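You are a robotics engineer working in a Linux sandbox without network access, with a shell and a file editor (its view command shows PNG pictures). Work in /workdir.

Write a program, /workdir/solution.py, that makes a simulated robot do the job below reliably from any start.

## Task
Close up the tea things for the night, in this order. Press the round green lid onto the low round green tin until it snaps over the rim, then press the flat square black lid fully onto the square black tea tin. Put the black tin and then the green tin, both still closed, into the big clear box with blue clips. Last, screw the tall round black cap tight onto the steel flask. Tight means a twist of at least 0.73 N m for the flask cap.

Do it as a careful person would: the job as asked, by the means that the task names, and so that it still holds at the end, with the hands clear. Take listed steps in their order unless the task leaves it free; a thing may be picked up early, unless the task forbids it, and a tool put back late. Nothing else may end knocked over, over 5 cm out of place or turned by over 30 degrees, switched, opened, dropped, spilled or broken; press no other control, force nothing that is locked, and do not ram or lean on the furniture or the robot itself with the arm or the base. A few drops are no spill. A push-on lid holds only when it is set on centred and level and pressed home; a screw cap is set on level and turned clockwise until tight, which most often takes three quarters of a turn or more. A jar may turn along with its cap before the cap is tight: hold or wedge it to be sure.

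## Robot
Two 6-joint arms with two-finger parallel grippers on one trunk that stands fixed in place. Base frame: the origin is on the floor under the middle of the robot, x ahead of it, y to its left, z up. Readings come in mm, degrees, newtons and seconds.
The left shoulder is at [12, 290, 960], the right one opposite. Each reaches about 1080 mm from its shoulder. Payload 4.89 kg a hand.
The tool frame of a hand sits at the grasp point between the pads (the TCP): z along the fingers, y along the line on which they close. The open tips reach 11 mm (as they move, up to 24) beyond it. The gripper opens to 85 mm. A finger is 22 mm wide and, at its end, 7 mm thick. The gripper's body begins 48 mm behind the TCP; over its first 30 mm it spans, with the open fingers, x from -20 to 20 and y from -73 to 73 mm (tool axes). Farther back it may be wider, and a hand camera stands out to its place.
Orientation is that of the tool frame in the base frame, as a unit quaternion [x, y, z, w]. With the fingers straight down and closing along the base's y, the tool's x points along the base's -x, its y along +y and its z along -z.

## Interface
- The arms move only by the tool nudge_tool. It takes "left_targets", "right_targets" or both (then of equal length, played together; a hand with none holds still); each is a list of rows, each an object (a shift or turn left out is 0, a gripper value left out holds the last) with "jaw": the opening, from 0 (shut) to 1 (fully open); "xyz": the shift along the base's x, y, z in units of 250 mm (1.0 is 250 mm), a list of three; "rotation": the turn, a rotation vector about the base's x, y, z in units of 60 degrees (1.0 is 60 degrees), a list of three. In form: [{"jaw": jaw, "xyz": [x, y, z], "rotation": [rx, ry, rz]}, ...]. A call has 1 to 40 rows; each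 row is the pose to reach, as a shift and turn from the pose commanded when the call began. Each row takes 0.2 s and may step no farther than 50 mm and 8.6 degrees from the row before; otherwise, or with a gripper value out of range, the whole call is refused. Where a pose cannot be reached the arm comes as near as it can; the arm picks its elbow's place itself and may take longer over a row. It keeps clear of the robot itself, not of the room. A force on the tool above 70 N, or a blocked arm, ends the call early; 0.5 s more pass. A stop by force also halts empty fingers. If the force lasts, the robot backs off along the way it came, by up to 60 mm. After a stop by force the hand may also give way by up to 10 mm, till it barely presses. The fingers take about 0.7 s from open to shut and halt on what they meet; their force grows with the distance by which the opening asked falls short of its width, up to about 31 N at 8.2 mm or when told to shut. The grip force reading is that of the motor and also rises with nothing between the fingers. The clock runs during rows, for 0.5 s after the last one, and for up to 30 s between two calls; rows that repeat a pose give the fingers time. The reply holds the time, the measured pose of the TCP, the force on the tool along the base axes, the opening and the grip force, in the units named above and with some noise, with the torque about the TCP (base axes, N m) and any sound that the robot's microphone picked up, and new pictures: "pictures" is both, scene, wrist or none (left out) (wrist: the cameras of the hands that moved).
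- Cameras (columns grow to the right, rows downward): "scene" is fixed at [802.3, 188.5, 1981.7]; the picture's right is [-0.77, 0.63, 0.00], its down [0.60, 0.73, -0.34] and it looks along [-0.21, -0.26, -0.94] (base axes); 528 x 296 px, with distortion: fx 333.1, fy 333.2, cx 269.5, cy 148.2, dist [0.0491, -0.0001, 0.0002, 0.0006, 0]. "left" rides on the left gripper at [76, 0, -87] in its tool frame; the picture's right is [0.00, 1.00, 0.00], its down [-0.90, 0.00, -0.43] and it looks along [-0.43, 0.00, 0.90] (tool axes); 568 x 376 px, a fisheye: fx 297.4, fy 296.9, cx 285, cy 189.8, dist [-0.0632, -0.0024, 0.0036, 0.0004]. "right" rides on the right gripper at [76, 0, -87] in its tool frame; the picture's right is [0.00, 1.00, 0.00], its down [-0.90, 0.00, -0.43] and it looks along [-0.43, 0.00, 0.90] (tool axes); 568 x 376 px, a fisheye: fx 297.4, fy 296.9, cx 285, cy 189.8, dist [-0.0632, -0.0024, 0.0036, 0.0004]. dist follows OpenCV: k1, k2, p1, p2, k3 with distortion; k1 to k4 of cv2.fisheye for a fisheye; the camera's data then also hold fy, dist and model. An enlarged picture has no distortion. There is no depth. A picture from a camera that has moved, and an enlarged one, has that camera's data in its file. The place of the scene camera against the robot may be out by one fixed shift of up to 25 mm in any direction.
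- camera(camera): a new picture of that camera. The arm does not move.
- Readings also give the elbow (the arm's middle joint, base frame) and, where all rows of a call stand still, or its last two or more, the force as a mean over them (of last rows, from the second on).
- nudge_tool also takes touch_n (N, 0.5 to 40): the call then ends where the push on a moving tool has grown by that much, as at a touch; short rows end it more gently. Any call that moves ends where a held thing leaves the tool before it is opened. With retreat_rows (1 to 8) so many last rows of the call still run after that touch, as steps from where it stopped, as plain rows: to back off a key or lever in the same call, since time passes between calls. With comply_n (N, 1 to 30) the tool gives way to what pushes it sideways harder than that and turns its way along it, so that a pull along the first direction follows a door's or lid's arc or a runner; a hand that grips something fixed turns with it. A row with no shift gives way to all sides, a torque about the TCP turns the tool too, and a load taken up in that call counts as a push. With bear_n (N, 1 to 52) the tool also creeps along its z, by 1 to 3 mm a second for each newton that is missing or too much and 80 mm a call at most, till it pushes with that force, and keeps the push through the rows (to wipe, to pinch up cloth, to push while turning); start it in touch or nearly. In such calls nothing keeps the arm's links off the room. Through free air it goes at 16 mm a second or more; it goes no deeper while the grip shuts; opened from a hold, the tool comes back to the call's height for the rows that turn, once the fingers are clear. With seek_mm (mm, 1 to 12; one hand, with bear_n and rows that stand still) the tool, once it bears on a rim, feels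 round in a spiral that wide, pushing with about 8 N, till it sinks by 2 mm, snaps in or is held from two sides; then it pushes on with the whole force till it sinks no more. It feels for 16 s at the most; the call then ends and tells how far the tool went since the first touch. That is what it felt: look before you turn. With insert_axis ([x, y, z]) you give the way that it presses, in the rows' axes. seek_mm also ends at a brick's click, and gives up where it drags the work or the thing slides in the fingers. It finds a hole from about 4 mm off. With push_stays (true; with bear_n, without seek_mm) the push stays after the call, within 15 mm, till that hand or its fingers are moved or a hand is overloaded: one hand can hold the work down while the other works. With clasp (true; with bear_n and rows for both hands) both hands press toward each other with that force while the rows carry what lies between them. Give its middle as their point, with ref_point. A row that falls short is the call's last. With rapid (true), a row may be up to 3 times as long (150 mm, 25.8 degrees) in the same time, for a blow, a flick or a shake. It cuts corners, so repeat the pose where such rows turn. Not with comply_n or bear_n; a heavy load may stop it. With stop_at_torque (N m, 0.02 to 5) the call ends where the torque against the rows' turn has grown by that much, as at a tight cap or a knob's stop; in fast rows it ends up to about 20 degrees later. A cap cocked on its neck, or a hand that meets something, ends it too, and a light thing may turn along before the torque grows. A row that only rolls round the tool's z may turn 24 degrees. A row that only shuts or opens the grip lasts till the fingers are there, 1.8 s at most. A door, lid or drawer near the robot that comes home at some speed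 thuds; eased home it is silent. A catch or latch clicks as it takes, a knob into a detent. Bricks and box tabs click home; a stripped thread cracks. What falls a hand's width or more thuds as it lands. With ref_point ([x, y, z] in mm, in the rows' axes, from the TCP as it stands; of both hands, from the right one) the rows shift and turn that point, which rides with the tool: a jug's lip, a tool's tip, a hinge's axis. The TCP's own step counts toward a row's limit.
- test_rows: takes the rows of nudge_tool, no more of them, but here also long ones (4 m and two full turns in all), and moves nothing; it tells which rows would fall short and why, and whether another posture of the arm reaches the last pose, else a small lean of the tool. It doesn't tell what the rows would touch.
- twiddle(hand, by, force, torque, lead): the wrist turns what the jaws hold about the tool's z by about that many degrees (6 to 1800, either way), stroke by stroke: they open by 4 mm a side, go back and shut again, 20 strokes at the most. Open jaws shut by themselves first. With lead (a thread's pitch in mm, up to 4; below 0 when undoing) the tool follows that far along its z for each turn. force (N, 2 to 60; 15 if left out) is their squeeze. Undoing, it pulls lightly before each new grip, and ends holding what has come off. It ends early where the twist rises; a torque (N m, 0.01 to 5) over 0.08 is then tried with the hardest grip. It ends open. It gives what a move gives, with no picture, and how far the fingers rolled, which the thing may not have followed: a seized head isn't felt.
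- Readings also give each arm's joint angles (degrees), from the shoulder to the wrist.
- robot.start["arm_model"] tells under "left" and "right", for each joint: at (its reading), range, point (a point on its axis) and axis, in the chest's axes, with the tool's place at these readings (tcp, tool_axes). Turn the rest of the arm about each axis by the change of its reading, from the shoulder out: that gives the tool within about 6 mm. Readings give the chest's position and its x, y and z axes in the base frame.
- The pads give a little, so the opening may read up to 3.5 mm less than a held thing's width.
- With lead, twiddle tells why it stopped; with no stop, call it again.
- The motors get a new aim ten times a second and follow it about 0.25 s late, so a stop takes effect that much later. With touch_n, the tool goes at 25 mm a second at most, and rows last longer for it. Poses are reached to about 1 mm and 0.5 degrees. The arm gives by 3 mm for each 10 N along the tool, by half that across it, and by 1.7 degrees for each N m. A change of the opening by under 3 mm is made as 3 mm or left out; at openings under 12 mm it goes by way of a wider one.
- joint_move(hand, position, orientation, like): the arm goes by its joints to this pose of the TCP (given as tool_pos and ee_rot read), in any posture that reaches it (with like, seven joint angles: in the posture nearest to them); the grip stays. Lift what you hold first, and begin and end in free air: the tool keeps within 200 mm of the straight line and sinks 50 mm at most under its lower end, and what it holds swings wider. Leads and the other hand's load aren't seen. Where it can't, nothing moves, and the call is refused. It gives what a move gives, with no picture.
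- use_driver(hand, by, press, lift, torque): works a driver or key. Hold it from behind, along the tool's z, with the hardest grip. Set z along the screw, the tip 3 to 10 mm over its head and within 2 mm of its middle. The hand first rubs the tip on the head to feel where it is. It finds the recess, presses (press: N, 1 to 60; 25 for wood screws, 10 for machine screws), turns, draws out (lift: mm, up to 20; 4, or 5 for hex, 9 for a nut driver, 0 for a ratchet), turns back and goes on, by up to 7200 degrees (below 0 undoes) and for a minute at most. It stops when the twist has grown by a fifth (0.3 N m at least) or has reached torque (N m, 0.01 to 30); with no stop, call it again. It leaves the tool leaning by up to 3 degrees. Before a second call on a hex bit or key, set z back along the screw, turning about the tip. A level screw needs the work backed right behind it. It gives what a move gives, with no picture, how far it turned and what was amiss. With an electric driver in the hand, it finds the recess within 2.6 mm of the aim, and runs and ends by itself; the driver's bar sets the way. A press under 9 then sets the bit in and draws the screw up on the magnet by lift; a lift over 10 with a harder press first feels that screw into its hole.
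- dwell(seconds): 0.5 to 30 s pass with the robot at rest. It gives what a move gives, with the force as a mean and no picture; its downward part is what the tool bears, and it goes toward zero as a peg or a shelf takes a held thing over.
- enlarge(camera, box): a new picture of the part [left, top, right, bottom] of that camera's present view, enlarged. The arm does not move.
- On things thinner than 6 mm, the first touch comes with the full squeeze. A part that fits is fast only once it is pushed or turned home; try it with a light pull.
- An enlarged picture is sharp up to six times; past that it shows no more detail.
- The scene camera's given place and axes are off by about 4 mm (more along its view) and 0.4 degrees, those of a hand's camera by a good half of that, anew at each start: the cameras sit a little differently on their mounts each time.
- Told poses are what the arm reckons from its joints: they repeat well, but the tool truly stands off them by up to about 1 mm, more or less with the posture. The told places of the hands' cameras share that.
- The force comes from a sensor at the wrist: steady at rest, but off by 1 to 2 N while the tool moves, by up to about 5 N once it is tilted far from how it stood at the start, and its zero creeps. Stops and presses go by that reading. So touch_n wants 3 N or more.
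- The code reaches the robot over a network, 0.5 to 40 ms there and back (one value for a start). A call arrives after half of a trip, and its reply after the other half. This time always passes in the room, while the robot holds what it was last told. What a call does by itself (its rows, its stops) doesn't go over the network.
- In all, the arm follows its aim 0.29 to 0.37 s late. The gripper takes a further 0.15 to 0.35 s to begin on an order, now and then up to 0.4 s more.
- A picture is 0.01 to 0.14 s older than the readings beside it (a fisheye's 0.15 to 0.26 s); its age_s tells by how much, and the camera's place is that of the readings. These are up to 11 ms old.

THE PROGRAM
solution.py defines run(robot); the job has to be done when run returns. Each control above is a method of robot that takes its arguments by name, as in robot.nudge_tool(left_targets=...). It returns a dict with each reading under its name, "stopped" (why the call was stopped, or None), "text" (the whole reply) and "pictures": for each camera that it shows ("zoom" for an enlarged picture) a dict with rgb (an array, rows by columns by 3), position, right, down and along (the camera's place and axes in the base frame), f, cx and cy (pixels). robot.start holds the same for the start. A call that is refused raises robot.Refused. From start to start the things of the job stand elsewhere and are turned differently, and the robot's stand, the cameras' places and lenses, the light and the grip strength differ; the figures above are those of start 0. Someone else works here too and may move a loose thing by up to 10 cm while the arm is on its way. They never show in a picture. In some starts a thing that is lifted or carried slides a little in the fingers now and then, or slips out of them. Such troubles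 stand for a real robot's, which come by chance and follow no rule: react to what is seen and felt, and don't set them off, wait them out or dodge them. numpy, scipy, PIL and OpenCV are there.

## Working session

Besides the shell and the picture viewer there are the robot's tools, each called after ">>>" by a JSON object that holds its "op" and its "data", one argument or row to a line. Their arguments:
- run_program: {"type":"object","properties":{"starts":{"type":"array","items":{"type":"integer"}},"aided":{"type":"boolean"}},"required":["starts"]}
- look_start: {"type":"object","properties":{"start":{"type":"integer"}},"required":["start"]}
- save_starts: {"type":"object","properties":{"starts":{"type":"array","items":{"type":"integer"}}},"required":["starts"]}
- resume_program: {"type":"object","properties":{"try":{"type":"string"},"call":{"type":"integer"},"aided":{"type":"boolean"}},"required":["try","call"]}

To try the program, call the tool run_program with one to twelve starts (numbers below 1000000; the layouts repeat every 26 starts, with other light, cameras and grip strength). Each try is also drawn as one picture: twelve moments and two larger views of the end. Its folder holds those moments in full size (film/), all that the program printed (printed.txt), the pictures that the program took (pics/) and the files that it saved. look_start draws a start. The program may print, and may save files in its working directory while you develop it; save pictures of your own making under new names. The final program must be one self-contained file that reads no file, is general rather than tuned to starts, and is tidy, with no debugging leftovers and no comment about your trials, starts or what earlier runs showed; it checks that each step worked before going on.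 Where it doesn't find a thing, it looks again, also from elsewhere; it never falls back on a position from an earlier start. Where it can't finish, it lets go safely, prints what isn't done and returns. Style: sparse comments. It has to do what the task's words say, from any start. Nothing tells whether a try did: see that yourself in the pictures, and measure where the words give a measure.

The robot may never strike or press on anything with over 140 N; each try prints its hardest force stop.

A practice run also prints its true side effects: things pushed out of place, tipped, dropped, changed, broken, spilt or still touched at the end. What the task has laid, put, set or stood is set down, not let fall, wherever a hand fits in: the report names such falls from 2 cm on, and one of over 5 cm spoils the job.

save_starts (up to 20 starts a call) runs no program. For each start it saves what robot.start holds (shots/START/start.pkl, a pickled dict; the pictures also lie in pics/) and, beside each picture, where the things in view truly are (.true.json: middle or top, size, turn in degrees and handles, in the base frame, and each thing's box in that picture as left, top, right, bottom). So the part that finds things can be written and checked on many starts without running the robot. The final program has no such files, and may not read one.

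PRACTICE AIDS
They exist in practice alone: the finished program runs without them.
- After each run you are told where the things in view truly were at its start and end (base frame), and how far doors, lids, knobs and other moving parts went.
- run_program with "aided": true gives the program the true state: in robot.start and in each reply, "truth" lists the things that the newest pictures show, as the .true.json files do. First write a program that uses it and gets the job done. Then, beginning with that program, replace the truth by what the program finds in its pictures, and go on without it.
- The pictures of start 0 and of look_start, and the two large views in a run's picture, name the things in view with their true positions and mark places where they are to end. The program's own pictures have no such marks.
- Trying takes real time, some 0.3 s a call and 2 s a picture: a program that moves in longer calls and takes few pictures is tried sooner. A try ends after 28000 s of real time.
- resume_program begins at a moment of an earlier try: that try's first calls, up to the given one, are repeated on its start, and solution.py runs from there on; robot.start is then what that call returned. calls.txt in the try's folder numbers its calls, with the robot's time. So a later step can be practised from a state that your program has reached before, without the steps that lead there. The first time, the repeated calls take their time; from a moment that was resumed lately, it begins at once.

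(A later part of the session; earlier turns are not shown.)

```bash
cd /workdir && cat src/00_head.py src/10_things.py src/20_arm.py src/30_robot.py
```

```text
"""Close the two tea tins, put them into the clip box, and screw the cap onto the flask."""
import copy
import math
from collections import namedtuple
from dataclasses import dataclass, replace
from itertools import product

import cv2
import numpy as np
from scipy.ndimage import gaussian_filter1d
from scipy.optimize import least_squares
from scipy.spatial import ConvexHull
from scipy.spatial.transform import Rotation

HANDS = ("left", "right")
UP = np.array([0.0, 0.0, 1.0])
BENCH = 850.0
BOX_FLOOR = BENCH + 3.7
OPEN = 85.0
RNG = np.random.default_rng(0)


class Trouble(Exception):
    """A step did not go as planned."""


def other(hand):
    return HANDS[hand == "left"]


def wrap(angle, period=360.0):
    return (angle + period / 2) % period - period / 2


def turn2(angle):
    c, s = math.cos(math.radians(angle)), math.sin(math.radians(angle))
    return np.array([[c, -s], [s, c]])


# ---------------------------------------------------------------- things

@dataclass(frozen=True)
class Shape:
    """An upright prism with a rounded rectangle for its outline (mm)."""
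    half_x: float
    half_y: float
    corner: float
    height: float

    @property
    def round(self):
        return self.corner >= self.half_x

    @property
    def period(self):
        return 90.0 if self.half_x == self.half_y else 180.0

    def outline(self, count):
        """Evenly spaced points of the outline, and their outward normals."""
        a, b, c = self.half_x - self.corner, self.half_y - self.corner, self.corner
        angle = np.radians(np.concatenate([np.linspace(q, q + 90, 31) for q in (0, 90, 180, 270)] + [[360]]))
        centre = np.repeat([[a, b], [-a, b], [-a, -b], [a, -b], [a, b]], [31, 31, 31, 31, 1], axis=0)
        points = centre + c * np.c_[np.cos(angle), np.sin(angle)]
        run = np.r_[0, np.cumsum(np.linalg.norm(np.diff(points, axis=0), axis=1) + 1e-9)]
        at = (np.arange(count) + 0.5) / count * run[-1]
        angle = np.interp(at, run, angle)
        points = np.c_[np.interp(at, run, points[:, 0]), np.interp(at, run, points[:, 1])]
        return points, np.c_[np.cos(angle), np.sin(angle)]

    def distance(self, x, y):
        x, y = np.abs(x) - self.half_x + self.corner, np.abs(y) - self.half_y + self.corner
        return np.hypot(np.maximum(x, 0), np.maximum(y, 0)) + np.minimum(np.maximum(x, y), 0) - self.corner


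def disc(diameter, height):
    return Shape(diameter / 2, diameter / 2, diameter / 2, height)


def square(side, corner, height):
    return Shape(side / 2, side / 2, corner, height)


@dataclass(frozen=True)
class Kind:
    body: Shape         # what a finger meets
    rim: Shape          # the top edge that a camera sees, at its height
    colour: str
    hem: Shape = None   # a cover's lower edge, or the inner edge of the box's rim
    depth: float = 0.0  # how far below the top the fingertips grip


KINDS = {
    "green lid": Kind(disc(79, 13), disc(77.1, 12.3), "green", disc(76.6, -0.7), 11),
    "green tin": Kind(disc(72, 44), disc(71.1, 43.6), "green"),
    "closed green tin": Kind(disc(79, 48), disc(77.1, 47.2), "green", disc(76.6, 34.2), 22),
    "black lid": Kind(square(82, 14, 18), square(74.8, 14.8, 17.4), "black", square(77.3, 15.5, 1.1), 16),
    "black tin": Kind(square(74, 12, 113), square(70.6, 13.9, 112.4), "hollow"),
    "closed black tin": Kind(square(82, 14, 116), square(74.8, 14.8, 115.8), "black", square(77.3, 15.5, 99.5), 26),
    "cap": Kind(disc(75, 46), disc(74.8, 44.4), "black", disc(75, 0), 27),
    "flask": Kind(disc(78, 280), disc(47.2, 279), "black"),
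    "closed flask": Kind(disc(78, 307), disc(74.8, 305.4), "black", disc(75, 261), 27),
    "lying cap": Kind(Shape(23, 37.5, 2, 75), Shape(22.5, 37.6, 4, 37.5), "black", None, 42),
    "box": Kind(Shape(170, 118, 35, 100), Shape(165, 112.8, 39, 89.5), "clear", Shape(157, 104.7, 34, 89.5)),
}
COVERS = {"green tin": "green lid", "black tin": "black lid", "flask": "cap"}
POSTURES = {"cap": ("cap", "lying cap"), "lying cap": ("lying cap", "cap")}
BOX_INSIDE = Shape(135, 85, 25, 0)
BOX_FLARE = 0.15


@dataclass(frozen=True)
class Thing:
    kind: str
    x: float
    y: float
    yaw: float = 0.0
    foot: float = BENCH

    @property
    def body(self):
        return KINDS[self.kind].body

    @property
    def rim(self):
        return KINDS[self.kind].rim

    @property
    def xy(self):
        return np.array([self.x, self.y])

    @property
    def top(self):
        return self.foot + self.body.height

    @property
    def rim_middle(self):
        return np.array([self.x, self.y, self.foot + self.rim.height])

    def local(self, xy):
        return (xy - self.xy) @ turn2(self.yaw)

    def at(self, xy, **changes):
        return replace(self, x=float(xy[0]), y=float(xy[1]), **changes)

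    def beside(self, points):
        """How far the points are from the thing's walls, sideways."""
        return self.body.distance(*np.moveaxis(self.local(points[..., :2]), -1, 0))

    def distance(self, points):
        side, above = self.beside(points), points[..., 2] - self.top
        return np.hypot(np.maximum(side, 0), np.maximum(above, 0)) + np.minimum(np.maximum(side, above), 0)

    def hull(self, above=-np.inf):
        """Points on the surface."""
        ring = self.body.outline(24)[0] @ turn2(self.yaw).T + self.xy
        levels = np.linspace(max(self.foot, above), self.top, 2 + int(self.body.height // 60))
        return np.concatenate([np.c_[ring, np.full(len(ring), z)] for z in levels])


class OpenBox(Thing):
    """The box as a hand meets it from inside."""

    def beside(self, points):
        inside = BOX_INSIDE.distance(*np.moveaxis(self.local(points[..., :2]), -1, 0))
        rise = np.clip(points[..., 2], BOX_FLOOR, self.top) - BOX_FLOOR
        return np.maximum(super().beside(points), BOX_FLARE * rise - inside)


# ---------------------------------------------------------------- arm geometry
# A pose is (x, y, z, spin, pitch, lean): fingers down, leant about x, pitched about y, spun about z.

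FINGERS_DOWN = Rotation.from_quat([0, 1, 0, 0])
SHOULDER = np.array([60.0, 420.0, 960.0])
UPPER_ARM, FOREARM, WRIST_SIDE, WRIST, TOOL = 425.0, 392.0, 134.0, 100.0, 242.0
JOINT_LOW = np.array([-100, -60, 14, -55, 25, -168])
JOINT_HIGH = np.array([100, 105, 150, 262, 144, 168])
LEAST_ROOM, FAIR_ROOM, AMPLE_ROOM = 4.0, 9.0, 25.0


def mirror(hand):
    return np.array([1.0, 1.0 if hand == "left" else -1.0, 1.0])


def make_pose(xy, z, spin=0.0, pitch=0.0, lean=0.0):
    return np.array([xy[0], xy[1], z, spin, pitch, lean], float)


def raised(pose, dz):
    return pose + [0, 0, dz, 0, 0, 0]


def backed(poses, distance):
    """Drawn back from a grip: upward, or level where the hand grips from the side."""
    spin, level = np.radians(poses[..., 3]), poses[..., 4] > 60
    shift = np.stack([-np.cos(spin) * level, -np.sin(spin) * level, ~level], -1)
    return poses + np.concatenate([distance * shift, 0 * shift], -1)


def rotation(pose):
    return Rotation.from_euler("ZYX", pose[..., 3:] * [1, -1, 1], degrees=True) * FINGERS_DOWN


def pose_of(position, rot):
    return np.r_[position, (rot * FINGERS_DOWN.inv()).as_euler("ZYX", degrees=True) * [1, -1, 1]]


def shoulder(hand):
    return (SHOULDER * mirror(hand))[:2]


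def middle_spin(hand, xy):
    """The spin at which the last joint is in the middle of its range."""
    dx, dy = xy - shoulder(hand)
    sideways = math.asin(WRIST_SIDE / max(math.hypot(dx, dy), 2 * WRIST_SIDE))
    return math.degrees(math.atan2(dy, dx) + mirror(hand)[1] * sideways)


def unwound(hand, pose):
    """The same pose, its spin counted the way that the last joint has to turn to it."""
    middle = middle_spin(hand, pose[:2])
    return np.r_[pose[:3], middle + wrap(pose[3] - middle), pose[4:]]


def tip_reach(opening):
    return 11 + 13 * math.sqrt(max(0.0, 1 - (opening / OPEN) ** 2))


def hand_balls(opening):
    """Balls (x, y, z, radius) that cover the hand, in tool axes: those of the fingers, and the rest."""
    h, tip = opening / 2, tip_reach(opening)
    fingers = [(x, s * (h + out), tip - back, r) for s in (-1, 1) for x in (-7, 7)
               for out, back, r in ((4, 4, 4.5), (4, 13, 5), (7, 24, 7), (9, 35, 9))]
    rest = [(x, s * y, z, 16) for s in (-1, 1) for x in (-7, 7)
            for y, z in ((h + 20, tip - 50), (h / 2 + 41, tip - 70), (58, -82))]
    rest += [(0, y, -68, 21) for y in (-22, 0, 22)]
    rest += [(0, 0, -125, 46), (0, 0, -160, 46), (-42, 0, -101, 30), (82, 0, -98, 27), (55, 0, -112, 20)]
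    return np.array(fingers, float), np.array(rest, float)


def arm_links(hand, poses):
    """For each pose: whether the arm reaches it, the tool's axes, and balls that cover the arm."""
    m = mirror(hand)
    axes = rotation(poses).as_matrix()
    along, across = axes[:, :, 2] * m, axes[:, :, 0] * m
    wrist3 = poses[:, :3] * m - TOOL * along - SHOULDER
    span = np.hypot(wrist3[:, 0], wrist3[:, 1])
    azimuth = np.arctan2(wrist3[:, 1], wrist3[:, 0]) + np.arcsin(np.minimum(WRIST_SIDE / span, 1))
    out = np.c_[np.cos(azimuth), np.sin(azimuth), 0 * azimuth]
    side = np.c_[-out[:, 1], out[:, 0], out[:, 2]]
    link = np.cross(along, side)
    sine = np.linalg.norm(link, axis=1) + 1e-9
    link /= sine[:, None]
    wrist2 = wrist3 - WRIST * link
    a, b = (wrist2 * out).sum(1), wrist2[:, 2]
    bend = np.arccos(np.clip((a * a + b * b - UPPER_ARM ** 2 - FOREARM ** 2) / (2 * UPPER_ARM * FOREARM), -1, 1))
    lift = np.arctan2(a, b) - np.arctan2(FOREARM * np.sin(bend), UPPER_ARM + FOREARM * np.cos(bend))
    nod = np.arctan2(link[:, 2], (link * out).sum(1)) + lift + bend
    roll = np.arctan2((np.cross(link, across) * along).sum(1), -(link * across).sum(1))
    joints = np.degrees(np.c_[-azimuth, lift, bend, nod, np.arctan2(sine, -(side * along).sum(1)), roll])
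    reached = ((joints > JOINT_LOW) & (joints < JOINT_HIGH)).all(1) & (span > 260)
    elbow = UPPER_ARM * (np.sin(lift)[:, None] * out + np.cos(lift)[:, None] * UP)
    wrist1 = wrist2 + WRIST_SIDE * side
    limbs = [(-138 * side, elbow - 138 * side, 6, 70), (elbow - 150 * side, elbow + 10 * side, 3, 72),
             (elbow - 7 * side, wrist1 - 7 * side, 10, 54), (wrist1 + 22 * side, wrist2, 5, 54),
             (wrist2 - 25 * link, wrist3, 4, 54), (wrist3 - 35 * along, wrist3 + 50 * along, 3, 52)]
    centres = np.stack([p + (q - p) * t for p, q, count, _ in limbs for t in np.linspace(0, 1, count)], 1)
    radii = np.concatenate([np.full(count, float(r)) for _, _, count, r in limbs])
    return reached, axes, (centres + SHOULDER) * m, radii


def robot_balls(hand, poses, balls):
    reached, axes, centres, radii = arm_links(hand, poses)
    tool = poses[:, None, :3] + balls[:, :3] @ axes.transpose(0, 2, 1)
    return reached, np.concatenate([tool, centres], 1), np.r_[balls[:, 3], radii]


def sampled(corners, step=20.0):
    """Poses along straight legs, about a step apart; a degree counts as 3 mm."""
    poses = [corners[0][None]]
    for a, b in zip(corners, corners[1:]):
        count = max(1, math.ceil(leg_length(a, b) / step))
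        poses.append(a + (b - a) * np.arange(1, count + 1)[:, None] / count)
    return np.concatenate(poses)


def leg_length(a, b):
    return np.linalg.norm((b - a) * [1, 1, 1, 3, 3, 3], axis=-1)


class Space:
    """The room as one arm meets it. Well beyond the `fence` the bench counts as full of tall things."""

    def __init__(self, hand, things, fence, other_pose, load=None, target=None):
        self.hand, self.things, self.fence, self.target = hand, list(things), fence, target
        fingers, rest = hand_balls(OPEN)
        carried = np.zeros((0, 4)) if load is None else np.c_[load, np.zeros(len(load))]
        self.balls = np.concatenate([fingers, carried, rest])
        self.touching, self.in_hand = len(fingers) + len(carried), len(self.balls)
        _, centres, radii = robot_balls(other(hand), other_pose[None], rest)
        self.other = centres[0], radii

    def gaps(self, poses, bench=False):
        """The least gap at each pose (-inf out of reach). The fingers and their load may touch the
        target, and the bench too unless `bench` is set."""
        poses = np.atleast_2d(poses)
        reached, centres, radii = robot_balls(self.hand, poses, self.balls)
        gap = centres[..., 2] - BENCH
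        if not bench:
            gap[:, :self.touching] = np.inf
        if self.fence is not None:
            beyond = (centres[..., :2] @ self.fence[:, :2].T + self.fence[:, 2]).max(2)
            gap = np.minimum(gap, np.maximum(200 - beyond, centres[..., 2] - BENCH - 320))
        for thing in self.things:
            gap = np.minimum(gap, thing.distance(centres))
        if self.target is not None:
            gap[:, self.in_hand - 5:] = np.minimum(gap, self.target.distance(centres))[:, self.in_hand - 5:]
        gap = (gap - radii).min(1)
        theirs, their_radii = self.other
        ours, our_radii = centres[:, radii > 8], radii[radii > 8]
        apart = (ours ** 2).sum(2)[..., None] - 2 * ours @ theirs.T + (theirs ** 2).sum(1)
        gap = np.minimum(gap, (np.sqrt(np.abs(apart)) - their_radii - our_radii[:, None]).min((1, 2)) - 10)
        return np.where(reached, gap, -np.inf)

    def easiest(self, poses, run_up, near=None):
        """Of these poses, each entered straight from `run_up` away, the one with most room: (room, pose)."""
        poses = np.array([unwound(self.hand, pose) for pose in poses])
        way = [poses, raised(poses, 22), backed(poses, run_up / 2), backed(poses, run_up)]
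        room = np.minimum(np.min([self.gaps(stage) for stage in way], 0), AMPLE_ROOM)
        spin = middle_spin(self.hand, poses[0, :2]) if near is None else near[3]
        best = np.argmax(room - 0.03 * np.abs(poses[:, 3] - spin) - 20 * (room < LEAST_ROOM))
        return room[best], poses[best]


Way = namedtuple("Way", "cost corners")


class Router:
    """Finds a short, clear way between two poses. Legs grow from both ends, at first upward and toward
    the shoulder and then at random, until two of them can be joined."""

    def __init__(self, space, start, goal, climb_cost):
        self.space, self.climb_cost = space, climb_cost
        self.ends = np.array([unwound(space.hand, start), unwound(space.hand, goal)])
        self.end_gaps = space.gaps(self.ends, bench=True)
        self.low, self.high = sorted(self.ends[:, 2])

    def length(self, a, b):
        climb = np.abs(np.maximum(a[..., 2], self.high) - np.maximum(b[..., 2], self.high))
        return leg_length(a, b) + 15 + self.climb_cost * climb / 2

    def cost(self, a, b):
        """A leg's length, and more where it passes close to something. Near the ends it may be as close as they are."""
        poses = sampled([a, b])[1:]
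        gaps = self.space.gaps(poses, bench=True)
        need = (self.end_gaps - 1 + 0.06 * leg_length(poses[:, None], self.ends)).min(1)
        if (gaps < np.clip(need, -40, 12)).any():
            return np.inf
        return self.length(a, b) + 0.08 * (np.clip(28 - gaps, 0, 40) ** 2).sum()

    def plain_steps(self, tree):
        pose = tree[0].corners[0]
        inward = shoulder(self.space.hand) - pose[:2]
        for z in self.low + np.array([25, 50, 90, 140, 200, 270, 340]):
            for pull in (0, 120) if z > pose[2] else ():
                yield tree[0], np.r_[pose[:2] + pull * inward / np.linalg.norm(inward), z, pose[3:]]

    def random_steps(self, tree):
        lures = [*self.ends, PARKED[self.space.hand]]
        for _ in range(60):
            way, span = tree[RNG.integers(len(tree))], RNG.choice([15, 40, 100])
            share = np.repeat(RNG.choice([0, 0, 0.3, 0.6, 1], 4), [2, 1, 1, 2])
            step = way.corners[-1] + share * (RNG.choice(lures) - way.corners[-1])
            step += span * RNG.normal([0, 0, 0.5, 0, 0, 0], [1, 1, 1, 0.2, 0, 0])
            yield way, raised(step, max(self.low - step[2], 0))

    def find(self):
        """The corners of the way, or None."""
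        outward, inward = trees = [[Way(0.0, [end])] for end in self.ends]
        best, tried = Way(np.inf, None), set()
        for growth in range(12 if self.end_gaps[1] > -np.inf else 0):
            for tree in trees:
                for way, step in self.random_steps(tree) if growth else self.plain_steps(tree):
                    longer = Way(way.cost + self.cost(way.corners[-1], step), way.corners + [step])
                    if longer.cost < best.cost:
                        tree.append(longer)
            tips = [np.array([way.corners[-1] for way in tree]) for tree in trees]
            so_far = np.add.outer(*([way.cost for way in tree] for tree in trees))
            bounds = so_far + self.length(tips[0][:, None], tips[1])
            pairs = zip(*np.unravel_index(bounds.argsort(None), bounds.shape))
            for i, j in [pair for pair in pairs if pair not in tried][:250]:
                tried.add((i, j))
                if bounds[i, j] < best.cost and (cost := so_far[i, j] + self.cost(tips[0][i], tips[1][j])) < best.cost:
                    best = Way(cost, outward[i].corners + inward[j].corners[::-1])
            if best.cost < self.length(*self.ends) + 250 or best.corners and growth >= 2:
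                break
        return best.corners


# ---------------------------------------------------------------- the robot's calls

class Body:
    """Sends motions and keeps the newest readings."""

    def __init__(self, robot):
        self.robot = robot
        self.readings = dict(robot.start)
        self.snaps = 0
        self.aim = {hand: self.pose(hand) for hand in HANDS}

    def call(self, name, **args):
        try:
            reply = getattr(self.robot, name)(**args)
        except self.robot.Refused as refusal:
            raise Trouble(f"{name} was refused: {refusal}") from refusal
        self.readings.update(reply)
        self.snaps += "heard: snap" in reply["text"]
        return reply

    def pose(self, hand):
        rot = Rotation.from_quat(self.readings[f"{hand}_ee_rot"])
        return unwound(hand, pose_of(self.readings[f"{hand}_tool_pos"], rot))

    def width(self, hand):
        return self.readings[f"{hand}_grip_width"]

    def play(self, hand, poses, jaw=None, **options):
        """One call through the poses."""
        origin, back = self.aim[hand][:3], rotation(self.aim[hand]).inv()
        rows = [{"xyz": ((pose[:3] - origin) / 250).tolist(),
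                 "rotation": ((rotation(pose) * back).as_rotvec(degrees=True) / 60).tolist(),
                 **({} if jaw is None else {"jaw": jaw})} for pose in poses]
        reply = self.call("nudge_tool", **{f"{hand}_targets": rows}, **options)
        self.aim[hand] = self.pose(hand) if reply["stopped"] or "bear_n" in options else unwound(hand, poses[-1])
        return reply

    def follow(self, hand, corners, step=36.0, **options):
        """Go along straight legs, easing into and out of each."""
        poses, at = [], self.aim[hand]
        for corner in corners:
            corner = unwound(hand, corner)
            d = corner - at
            steps = max(np.linalg.norm(d[:3]) / step, np.abs(d[3:]).sum() / min(8.0, step / 4))
            speeds = np.r_[0.4, np.ones(max(0, math.ceil(steps - 0.8))), 0.4]
            poses += [at + d * t for t in np.cumsum(speeds) / speeds.sum()]
            at = corner
        poses += [at, at]
        while poses:
            count = min(len(poses), 40)
            swing = np.abs(np.array(poses[:count])[:, 3:] - self.aim[hand][3:]).sum(1)
            count = max(1, int((np.maximum.accumulate(swing) < 170).sum()))
            reply = self.play(hand, poses[:count], **options)
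            if reply["stopped"]:
                raise Trouble(f"the {hand} arm was {reply['stopped']}")
            poses = poses[count:]
        if np.linalg.norm(self.pose(hand)[:3] - at[:3]) > 8:
            self.aim[hand] = self.pose(hand)
            raise Trouble(f"the {hand} arm fell short")

    def settle(self, hand, pose, within=0.35):
        """Trim the aim until the measured pose is the wanted one."""
        for _ in range(4):
            now = self.pose(hand)
            shift, turn = pose[:3] - now[:3], rotation(pose) * rotation(now).inv()
            if np.linalg.norm(shift[:2]) < within and math.degrees(turn.magnitude()) < 1.5 * within:
                break
            aim = self.aim[hand]
            self.play(hand, [pose_of(aim[:3] + 0.8 * shift, turn ** 0.8 * rotation(aim))] * 2)

    def feel(self, hand, shift, force, step=4.0):
        """Move straight until the push has grown by `force`; tells whether it did."""
        count = min(40, max(1, math.ceil(np.linalg.norm(shift) / step)))
        poses = [self.aim[hand] + np.r_[shift, 0, 0, 0] * (i + 1) / count for i in range(count)]
        stopped = self.play(hand, poses, touch_n=force)["stopped"]
        if stopped and "left the tool" in stopped:
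            raise Trouble(f"the {hand} arm was {stopped}")
        return bool(stopped)

    def jaws(self, hand, opening):
        self.play(hand, [self.aim[hand]] * 3, jaw=opening / OPEN)
        return self.width(hand)

    def weight(self, hand):
        return -self.call("dwell", seconds=0.5)[f"{hand}_mean force"][2]
```

```bash
cd /workdir && cat src/50_plans.py src/60_sight.py
```

```text
# ---------------------------------------------------------------- plans

PARKED = {hand: make_pose((np.array([300, 560, 0]) * mirror(hand))[:2], 1250) for hand in HANDS}
PITCHES = (0, 12, -12, 24, -24, 36, -36)
SIDE_RUN_UP, HEADROOM, FLASK_GRIP = 90.0, 25.0, 195.0
SHUT_TIP, TURN_RISE, DRAG = 24.0, 65.0, 65.0
Capping = namedtuple("Capping", "carrier holder flask_spot cap_spot")


def closed(thing):
    return replace(thing, kind="closed " + thing.kind)


def seat(vessel, cover):
    """A vessel's cover as it sits when it is home."""
    return replace(vessel, kind=cover, foot=closed(vessel).top - KINDS[cover].body.height)


def yaws(thing):
    return np.arange(0, 360, 15.0) if thing.body.round else thing.yaw + np.arange(0, 360, thing.body.period)


def grips(thing, pitch):
    """The poses that hold a thing from above."""
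    slant = math.radians(pitch)
    z = thing.top - KINDS[thing.kind].depth + 11 * (math.cos(slant) + abs(math.sin(slant)))
    return np.array([make_pose(thing.xy, z, spin, pitch) for spin in yaws(thing)])


def presses(thing, pitch):
    """The poses that put the shut fingertips on the middle of a thing's top."""
    poses = np.array([make_pose(thing.xy, thing.top, spin, pitch) for spin in range(0, 360, 15)])
    poses[:, :3] -= rotation(poses).apply([11 * np.sign(pitch), 0, SHUT_TIP])
    return poses


def swings(cover, spin):
    """Where to grip a fallen cover and where to let go of it, in turns. A lid is swung about the pads
    until it stands on its edge and leans over; an upturned cap goes by way of its side."""
    if cover.kind in POSTURES:
        stages = ((23, -50), (34, 40), (37.5, -50), (20, 40))[0 if cover.kind == "cap" else 2:]
        poses = np.array([make_pose(cover.xy, BENCH + height, spin, pitch) for height, pitch in stages])
        poses[:, :3] -= rotation(poses).apply([0, 0, 8])
        return poses
    off_centre, pitch, height = (4, 54, 42) if cover.body.round else (20, 59, 54)
    xy = cover.xy + off_centre * turn2(spin)[:, 0]
    return np.array([make_pose(xy, grips(cover, -57)[0, 2], spin, -57), make_pose(xy, BENCH + height, spin, pitch)])


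def side_grips(flask):
    return np.array([make_pose(flask.xy - 2 * turn2(spin)[:, 0], flask.foot + FLASK_GRIP, spin, 76)
                     for spin in np.arange(-90, 91, 7.5)])


def stroke_limits(hand, xy):
    """The highest and the lowest spin that the wrist can comfortably take here."""
    middle = middle_spin(hand, xy)
    return middle + 158, middle - 158


class Hold:
    """A thing in a hand: its axes and the middle of its rim, in tool axes."""

    def __init__(self, name, thing, pose):
        self.name, self.origin = name, thing
        back = rotation(pose).inv()
        self.turn = back.as_matrix() @ turn3(thing.yaw)
        self.middle = back.apply(thing.rim_middle - pose[:3]) * [1, 0, 1]
        self.as_gripped = self.turn, self.middle

    def hull(self):
        return Thing(self.origin.kind, 0, 0, 0, -self.origin.rim.height).hull() @ self.turn.T + self.middle

    def thing(self, pose):
        """Where the thing is with the hand at this pose."""
        middle, axes = pose[:3] + rotation(pose).apply(self.middle), rotation(pose).as_matrix() @ self.turn
        yaw = math.degrees(math.atan2(axes[1, 0], axes[0, 0]))
        return self.origin.at(middle, yaw=yaw, foot=middle[2] - self.origin.rim.height)

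    def placings(self, goal):
        """The poses that stand the thing level at the goal."""
        turns = [Rotation.from_matrix(turn3(yaw) @ self.turn.T) for yaw in yaws(goal)]
        return np.array([pose_of(goal.rim_middle - turn.apply(self.middle), turn) for turn in turns])


class World:
    """Where the things are believed to be, and how the arms can get at them."""

    def __init__(self):
        self.things, self.front, self.fence, self.work_area = {}, 0.0, None, None

    def mark_out(self):
        """Bound the part of the bench that is known to be bare. Its edge may lie just before the nearest thing."""
        places = [thing.xy for thing in self.things.values()]
        self.front = min(x for x, _ in places)
        sides = ConvexHull(places + [(self.front - 1, y) for _, y in places]).equations - [0, 0, 30]
        self.work_area = np.r_[sides, [[-1, 0, self.front + 10]]]
        self.fence = ConvexHull(places + [(0, 700), (0, -700)]).equations

    def changed(self, name, thing):
        world = copy.copy(self)
        world.things = {**self.things, name: thing}
        return world

    def space(self, hand, other_pose=None, load=None, without=(), target=None, open_box=False):
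        things = [OpenBox(**vars(thing)) if open_box and name == "box" else thing
                  for name, thing in self.things.items() if name not in without]
        return Space(hand, things, self.fence, PARKED[other(hand)] if other_pose is None else other_pose, load, target)

    def access(self, hand, poses, thing, without, other_pose=None, near=None, headroom=HEADROOM + 10):
        """The easiest of the poses at a thing, and the room that it leaves."""
        space = self.space(hand, other_pose, without=without, target=thing, open_box=True)
        return space.easiest(poses, SIDE_RUN_UP if poses[0, 4] > 60 else self.run_up(thing) + headroom, near)

    def run_up(self, thing):
        """How far a thing has to rise to be clear of what it stands in or on."""
        around = [t for t in self.things.values() if t.beside(thing.xy) < 0 and t.kind != thing.kind]
        return 15 + max([0] + [t.top - thing.foot for t in around])

    def carry(self, name, goal, onto=None):
        """The best (room, hand, pitch) for taking a thing to a goal in one grip."""
        thing, best, best_merit = self.things[name], (-np.inf, None, 0), -np.inf
        slant_cost = 1.5 if thing.body.height < 20 else 0.4  # slanted pads catch little of a flat lid
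        for pitch in PITCHES:
            for hand in HANDS:
                room = self.access(hand, grips(thing, pitch), thing, [name])[0]
                if room >= LEAST_ROOM:
                    room = min(room, self.access(hand, grips(goal, pitch), goal, [name, onto])[0])
                stretch = max(np.linalg.norm(t.xy - shoulder(hand)) for t in (thing, goal))
                merit = room - slant_cost * abs(pitch) - 0.004 * stretch
                if room >= LEAST_ROOM and merit > best_merit:
                    best, best_merit = (room, hand, pitch), merit
        return best

    def free_spots(self, name, margin):
        """Bare places on the bench among the things, the nearest first."""
        thing = self.things[name]
        grid = np.mgrid[300:1000:20, -400:600:20].reshape(2, -1).T.astype(float)
        free = (grid @ self.work_area[:, :2].T + self.work_area[:, 2]).max(1) < 0
        for neighbour in self.things.keys() - {name}:
            free &= self.things[neighbour].beside(grid) > thing.body.half_x + margin
        return [thing.at(xy, foot=BENCH) for xy in sorted(grid[free], key=lambda xy: np.linalg.norm(xy - thing.xy))]

    def elsewhere(self, name, serves):
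        """The nearest place for a thing such that the world then `serves`, or None."""
        return next((spot for spot in self.free_spots(name, 50)[::3] if serves(self.changed(name, spot))), None)

    def in_reach(self, thing, without):
        return any(self.access(hand, grips(thing, pitch), thing, without)[0] >= FAIR_ROOM
                   for pitch in PITCHES for hand in HANDS)

    def pressing(self, name, thing, hands, near=None):
        """The best (room, hand, pose) for pressing on a thing."""
        options = [(room, hand, pose) for hand in hands for pitch in PITCHES
                   for room, pose in [self.access(hand, presses(thing, pitch), thing, [name], near=near)]]
        return max(options, key=lambda option: (option[0] >= LEAST_ROOM, option[0] - abs(option[2][4])))

    def leeway(self, name, points):
        """How far the points are from the walls of a thing's neighbours."""
        return min(self.things[neighbour].beside(points).min() for neighbour in self.things.keys() - {name})

    def hemmed_in(self, name):
        thing = self.things[name]
        return not self.boxed(thing) and (self.leeway(name, thing.hull()) < 8 or not self.in_reach(thing, [name]))

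    def way_out(self, name):
        """The (room, hand, pose, shift) for dragging a thing away from its neighbours."""
        thing, shifts = self.things[name], [DRAG * turn2(angle)[:, 0] for angle in range(0, 360, 15)]
        shifts = [shift for shift in shifts if thing.x + shift[0] > min(thing.x, self.front - 30)]
        shifts.sort(key=lambda shift: -self.leeway(name, thing.xy + np.outer([0.3, 1], shift)))
        touched = thing.at(thing.xy + shifts[0] / DRAG * max(26 - self.leeway(name, thing.xy), 0))
        room, hand, pose = self.pressing(name, touched, HANDS)
        rooms = self.space(hand, without=[name]).gaps(pose + np.c_[shifts, np.zeros((len(shifts), 4))])[:8]
        best = np.argmax(rooms >= LEAST_ROOM)
        return min(room, rooms[best]), hand, pose, shifts[best]

    def flask_access(self, hand):
        flask = self.things["flask"]
        return self.access(hand, side_grips(flask), flask, ["flask"])

    def grip_near(self, hand, flask, spin):
        """A side grip that is near a spin and leaves room."""
        def merit(pose):
            room = self.access(hand, pose[None], flask, ["flask"])[0]
            return room - ((pose[3] - spin) / 4) ** 2 - 1000 * (room < LEAST_ROOM)

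        return max(side_grips(flask), key=merit)

    def relay(self, name, goal, onto=None):
        """A place to set a thing down on its way to a goal that no single grip serves."""
        best, best_merit = None, -np.inf
        detour = [(np.linalg.norm(spot.xy - self.things[name].xy) + np.linalg.norm(spot.xy - goal.xy), spot)
                  for spot in self.free_spots(name, 45)]
        for length, spot in sorted(detour, key=lambda pair: pair[0])[:180:2]:
            if AMPLE_ROOM - 0.05 * length < best_merit:
                break
            second, _, pitch = self.changed(name, spot).carry(name, goal, onto)
            if second >= LEAST_ROOM:
                first, _, first_pitch = self.carry(name, spot)
                merit = (first + second) / 2 - 0.4 * (abs(pitch) + abs(first_pitch)) - 0.05 * length
                if merit > best_merit:
                    best, best_merit = spot, merit
        return best

    def turnover(self, name, hands=HANDS):
        """The best (room, hand, poses) of the `swings` for a fallen cover."""
        options = []
        for hand in hands:
            space = self.space(hand, without=[name])
            for spin in yaws(self.things[name]):
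                poses = [unwound(hand, pose) for pose in swings(self.things[name], spin)]
                way = sampled([raised(pose, dz) for pose in poses for dz in (TURN_RISE, 0, TURN_RISE)])
                options.append((space.gaps(way).min(), hand, poses))
        return max(options, key=lambda option: option[0])

    def turning_room(self, holder):
        """The room for one hand to hold the flask while the other turns its cap, and the holder's grip."""
        flask, turner = self.things["flask"], other(holder)
        spins = np.linspace(*stroke_limits(turner, flask.xy), 12)
        turning = np.array([make_pose(flask.xy, flask.foot + z, spin) for z in (290, 372) for spin in spins])
        if not arm_links(turner, turning)[0].all():
            return -np.inf, None
        room, grip = self.flask_access(holder)
        return min(room, self.space(turner, grip, without=["flask"]).gaps(turning).min()), grip

    def capping(self, carriers, holders=HANDS):
        """The best plan for capping the flask. Moving the flask far, passing it to the other hand and
        moving the cap aside all count against a plan."""
        flask, best, best_merit = self.things["flask"], None, -np.inf

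        def cap_room(world):
            cap = world.things.get("cap")
            world = world.changed("flask", spot)
            return world.access(other(holder), grips(cap, 0), cap, ["cap"], grip)[0] if cap else AMPLE_ROOM

        for carrier, holder in sorted(product(carriers, holders), key=lambda pair: pair[0] != pair[1]):
            at_home = self.flask_access(carrier)[0]
            for spot in [flask] + self.free_spots("flask", 50) if at_home >= LEAST_ROOM else []:
                cost = 0.04 * np.linalg.norm(spot.xy - flask.xy) + 30 * (carrier != holder)
                if at_home - cost < best_merit:
                    break
                staged = self.changed("flask", spot)
                room, grip = staged.turning_room(holder)
                if room >= LEAST_ROOM and carrier != holder:
                    room = min(room, staged.flask_access(carrier)[0])
                if room < LEAST_ROOM:
                    continue
                room, at_cap, aside = min(room, at_home), cap_room(self), None
                merit = min(room, at_cap) - cost if at_cap >= LEAST_ROOM else room - cost - 60
                if merit > best_merit and at_cap < LEAST_ROOM:
                    aside = self.elsewhere("cap", lambda world: cap_room(world) >= FAIR_ROOM)
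                if merit > best_merit and (at_cap >= LEAST_ROOM or aside):
                    best, best_merit = Capping(carrier, holder, spot, aside), merit
        if best is None:
            raise Trouble("there is no place where both hands get at the flask")
        return best

    def viewpoint(self, space, name, near, scale=1.0, high=False, hold=None):
        """A pose near `near` from which the hand's camera has a clear view of a thing's rim. The thing
        shows `high` in the picture if that is asked for, or if what the hand holds fills the rest."""
        thing, high = self.things[name], high or hold is not None
        turns = np.array([[0, 0, 0, near[3] + spin, pitch, 0] for spin in range(-180, 180, 15)
                          for pitch in (*PITCHES, 48, -48)], float)
        ways = rotation(turns)
        tipped = 0 if hold is None else np.degrees(np.arccos(np.minimum(ways.apply(hold.turn[:, 2])[:, 2], 1)))
        others = [t for n, t in self.things.items() if n != name and t.top > thing.top]
        best, best_cost = None, np.inf
        for farther in (1.0, 1.25, 1.6):
            if name == "box":
                depth, aside = math.sqrt(scale) * farther * (360 if high else 290), 0.2 if high else 0.33
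            else:
                depth, aside = scale * farther * (187 if high else 165), 0.1 if high else 0.3
            sight = np.array([-aside * depth, 0, depth])
            poses = turns + np.c_[thing.rim_middle - ways.apply(LENS + sight), np.zeros((len(turns), 3))]
            poses = np.array([unwound(space.hand, pose) for pose in poses])
            rays = -ways.apply(sight)
            slant = np.degrees(np.arccos(rays[:, 2] / np.linalg.norm(sight)))
            gaps = space.gaps(poses, bench=True)
            cost = np.maximum(slant - 20, 0) + 2 * np.maximum(AMPLE_ROOM + 5 - gaps, 0) + 40 * (farther - 1)
            cost += 0.05 * leg_length(poses, near) + np.maximum(tipped - 13, 0)
            for neighbour in others:
                line = thing.rim_middle + rays[:, None] * np.array([0.1, 0.3, 0.5, 0.7])[:, None]
                cost += np.maximum(35 - neighbour.distance(line).min(1), 0)
            cost[gaps < 10] = np.inf
            if cost.min() < best_cost:
                best, best_cost = poses[cost.argmin()], cost.min()
        if best is None:
            raise Trouble(f"there is no place from which to look at the {name}")
        return best

    def box_spot(self, name, floor):
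        """Where a tin goes in the box, in the box's axes."""
        body, box = KINDS[name].body, self.things["box"]
        grid = np.mgrid[-120:121:4, -60:61:3].reshape(2, -1).T.astype(float)
        fits = BOX_INSIDE.distance(*np.moveaxis(grid[:, None] + body.outline(24)[0], -1, 0)).max(1) < -2
        for neighbour in self.things.keys() - {name, "box"}:
            fits &= self.things[neighbour].beside(box.xy + grid @ turn2(box.yaw).T) > body.half_x + 13
        places = sorted(grid[fits], key=lambda place: floor.cost(place, body))
        for least in (FAIR_ROOM, LEAST_ROOM):
            for place in places[:500]:
                goal = self.in_box(name, place)
                if any(self.access(hand, grips(goal, 0), goal, [name])[0] >= least for hand in HANDS):
                    return place
        raise Trouble(f"there is no room in the box for the {name}")

    def boxed(self, thing):
        """Whether a thing is within the box's walls."""
        return "box" in self.things and BOX_INSIDE.distance(*self.things["box"].local(thing.xy)) < -15

    def in_box(self, name, offset):
        box = self.things["box"]
        return Thing("closed " + name, *(box.xy + turn2(box.yaw) @ offset), box.yaw, BOX_FLOOR)


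# ---------------------------------------------------------------- looking

SEARCH_LOW, SEARCH_HIGH = (250, -480), (1120, 650)
OVERVIEWS = [[(430, 230, 1300, 0, 0), (680, 210, 1300, 0, 15), (790, 120, 1340, -165, -35)],
             [(560, 400, 1330, -40, 10), (560, 20, 1330, 0, 20), (720, 300, 1350, -150, -30)]]


class Rig:
    """The two arms and their cameras among the things."""

    def __init__(self, robot):
        self.body, self.world = Body(robot), World()
        self.things = self.world.things
        self.holds, self.mounts, self.floor, self.handled = {}, {}, None, set()

    def space(self, hand, **options):
        load = self.holds[hand].hull() if hand in self.holds else None
        return self.world.space(hand, self.body.pose(other(hand)), load, **options)

    def access(self, hand, poses, thing, without, near=None):
        """The easiest of the poses. A little less room and reach will do than a plan asks for."""
        room, pose = self.world.access(hand, poses, thing, without, self.body.pose(other(hand)), near, HEADROOM)
        if room < LEAST_ROOM - 2:
            raise Trouble(f"the {hand} hand has no room at the {thing.kind}")
        return pose

    def way(self, hand, pose, climb_cost):
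        way = Router(self.space(hand), self.body.aim[hand], pose, climb_cost).find()
        if way is None:
            raise Trouble(f"the {hand} arm has no clear way")
        return way

    def go(self, hand, pose):
        climb_cost, step = (4, 26) if hand in self.holds else (0, 42)
        self.body.follow(hand, self.way(hand, pose, climb_cost)[1:], step)

    def park(self, hand):
        if leg_length(self.body.aim[hand], PARKED[hand]) > 20:
            self.go(hand, PARKED[hand])

    def look(self, hand, name=None):
        """A picture, with what is held and what may stand in front of the named thing masked out."""
        picture = self.body.call("camera", camera=hand)["pictures"][hand]
        view = View(picture, self.mounts.get(hand, np.zeros(6)), self.body.width(hand))
        if hand in self.holds:
            pose = self.body.pose(hand)
            self.check_hold(self.holds[hand], pose, view)
            view.hide(pose[:3] + rotation(pose).apply(self.holds[hand].hull()))
        if name is not None:
            level = self.things[name].rim_middle[2]
            for neighbour in self.things.keys() - {name, "box"}:
                if self.things[neighbour].top > level + 10:
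                    view.hide(self.things[neighbour].hull(above=level))
        return view

    @staticmethod
    def check_hold(hold, pose, view):
        """Measure how far a held thing has slid down, or else how it has tipped, between the pads."""
        axes, (turn, middle) = rotation(pose).as_matrix(), hold.as_gripped

        def in_tool(p):
            return turn3(0, 0, p[2]) @ turn, middle - p[0] * turn[:, 2] + [p[1], 0, 0]

        def place(p):
            turn, middle = in_tool(p)
            return axes @ turn, pose[:3] + axes @ (middle + [0, p[3], 0])

        for spread, least in (([6, 0.01, 0.01, 0.5], 0.55), ([6, 4, 6, 0.5], 0.8)):
            fits = [fit_outline([view], hold.origin.kind, place, [slid, 0, 0, 0], spread, (5, 2.5, 1.0))
                    for slid in (0, 7, 14)]
            params, quality = max(fits, key=lambda fit: fit[1] - 0.01 * np.abs(fit[0]).sum())
            if quality > least:
                hold.turn, hold.middle = in_tool(params * (np.abs(params) > 1.5))
                return

    def possible(self, name, kind):
        """The kinds that a thing may show as: one that has been handled may have fallen."""
        return POSTURES[kind] if kind in POSTURES and name in self.handled else [kind]

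    def survey(self, names, needed):
        """Look over the bench with both hands for the named things, until the needed ones are found."""
        views = []
        for overview, least_closed in zip(OVERVIEWS, (0.4, 0.25)):
            for hand in reversed(HANDS):
                self.park(other(hand))
                side = mirror(hand)[1]
                for x, y, z, spin, pitch in overview:
                    self.go(hand, make_pose((x, side * y), z, side * spin, pitch))
                    views.append(self.look(hand))
            found = self.identify(views, names, least_closed)
            missing = [name for name in needed if name not in found]
            if not missing:
                break
        for name in names:
            old, new = self.things.pop(name, None), found.get(name)
            if new:
                self.things[name] = replace(new, foot=BENCH, yaw=old.yaw if old and new.body.round else new.yaw)
        if missing:
            raise Trouble(f"the {missing[0]} is nowhere to be seen")

    def identify(self, views, names, least_closed):
        """The things by name. A cover that sits on its vessel is None."""
        def candidates(kind):
            return search(views, kind, np.maximum(SEARCH_LOW, [self.world.front - 110, -np.inf]), SEARCH_HIGH, 3.0)

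        def apart(thing, others):
            return all(t.beside(thing.xy) > 20 for t in others if t and "box" not in (t.kind, thing.kind))

        known = [thing for name, thing in self.things.items() if name not in names]
        kinds = {name: "closed " + name if name in COVERS and COVERS[name] not in names else name for name in names}
        found = {}
        scored = [(score, name, thing) for name in names for kind in self.possible(name, kinds[name])
                  for score, thing in candidates(kind)]
        for score, name, thing in sorted(scored, key=lambda entry: -entry[0]):
            least = 0.2 if thing.kind in COVERS else 0.3
            if score > least and name not in found and apart(thing, [*known, *found.values()]):
                found[name] = thing
        for vessel, cover in COVERS.items():
            if cover in names and not (vessel in found and cover in found):
                others = known + [thing for name, thing in found.items() if name not in (vessel, cover)]
                for score, thing in candidates("closed " + vessel):
                    if score > least_closed and apart(thing, others):
                        found[vessel], found[cover] = thing, None
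                        break
        return found

    def recognise(self, view, name, just_seen=False):
        """The thing as one picture shows it near its old place, or None. If it was `just_seen` there
        from elsewhere, a poorer fit will do."""
        thing, best, best_merit = self.things[name], None, 0.0
        neighbours = [t for n, t in self.things.items() if "box" not in (n, name) and t.beside(thing.xy) > 10]
        level_known = view.mount.any() and (name == "box" or thing.foot == BENCH and not self.world.boxed(thing))
        for kind in self.possible(name, thing.kind):
            for score, guess in search([view], kind, thing.xy - 140, thing.xy + 140, 2.0, thing.foot, 3):
                if score > max(0.25, best_merit) and all(t.beside(guess.xy) > 10 for t in neighbours):
                    guess, quality = refine([view], guess, depth_error=0.3 if level_known else 4.0)
                    expected = just_seen and np.linalg.norm(guess.xy - thing.xy) < 12
                    if quality > (0.5 if expected else 0.6 if name == "box" else 0.7) and score * quality > best_merit:
                        best, best_merit = replace(guess, yaw=thing.yaw) if guess.body.round else guess, score * quality
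            if best:
                return replace(best, foot=thing.foot) if level_known or not view.mount.any() else best
        return None

    def locate(self, hand, name, near=None):
        """Find a thing's exact place from close by; if it is gone, look from farther off and another side."""
        if hand not in self.mounts:
            self.calibrate(hand)
        thing, wide, just_seen = self.things[name], False, False
        if near is None:
            near = make_pose(thing.xy, thing.top + 80, middle_spin(hand, thing.xy))
        for _ in range(5):
            aside = near + [*(self.things[name].xy - thing.xy), 0, 0, 0, 0]
            self.go(hand, self.world.viewpoint(self.space(hand), name, aside, 1 + wide, hold=self.holds.get(hand)))
            view = self.look(hand, name)
            seen = self.recognise(view, name, just_seen)
            if seen is None and wide:
                break
            if seen is None:
                near = make_pose(near, near[2], near[3] + 70)
            else:
                shift, self.things[name] = np.linalg.norm(seen.xy - self.things[name].xy), seen
                if shift < 25 and not wide:
                    return view
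            wide, just_seen = seen is None, seen is not None
        raise Trouble(f"the {name} is not where it was seen")

    def calibrate(self, hand):
        """Find how the camera sits on its mount, from views of one low thing from several sides."""
        low = [name for name in self.things if self.things[name].top < BENCH + 60 and self.things[name].foot == BENCH]
        name = min(low or ["flask"], key=lambda n: abs(np.linalg.norm(self.things[n].xy - shoulder(hand)) - 550))
        self.mounts[hand] = np.zeros(6)
        try:
            views = [self.locate(hand, name)]
            thing, first = self.things[name], self.body.aim[hand]
            for spin, scale, high in ((95, 1.0, True), (0, 1.6, False), (-95, 1.0, False)):
                self.go(hand, self.world.viewpoint(self.space(hand), name, first + [0, 0, 0, spin, 0, 0], scale, high))
                views.append(self.look(hand, name))
            start, height = [thing.x, thing.y, thing.yaw, *np.zeros(6)], thing.rim_middle[2]
            spread = [20, 20, 0.01 if thing.rim.round else 20, *[0.3] * 3, *[2.5] * 3]
            params, quality = fit_outline(views, thing.kind, lambda p: (turn3(p[2]), np.r_[p[:2], height]),
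                                          start, spread, (8, 5, 2.5, 1.2, 0.8), own_mounts=True)
            if quality < 0.75:
                raise Trouble(f"the views of the {name} do not agree")
        except Trouble:
            del self.mounts[hand]
            raise
        self.mounts[hand], self.things[name] = params[3:], thing.at(params, yaw=params[2])

    def follow_box(self, view):
        """Take the box's new place from a partial view of it, if it has clearly been moved."""
        box, seen = self.things["box"], self.recognise(view, "box")
        if seen and np.linalg.norm(seen.xy - box.xy) > 12 and refine([view], box)[1] < 0.55:
            self.things["box"] = seen

    def study_box(self, hand):
        """Measure the box and see what lies in it."""
        box = self.things["box"]
        spin = box.yaw + (90 if hand == "right" else -90)
        views = [self.locate(hand, "box", make_pose(box.xy, box.top + 120, spin - turn)) for turn in (0, spin)]
        self.things["box"] = replace(refine(views, self.things["box"])[0], foot=BENCH)
        self.floor = Floor(views, self.things["box"])
```

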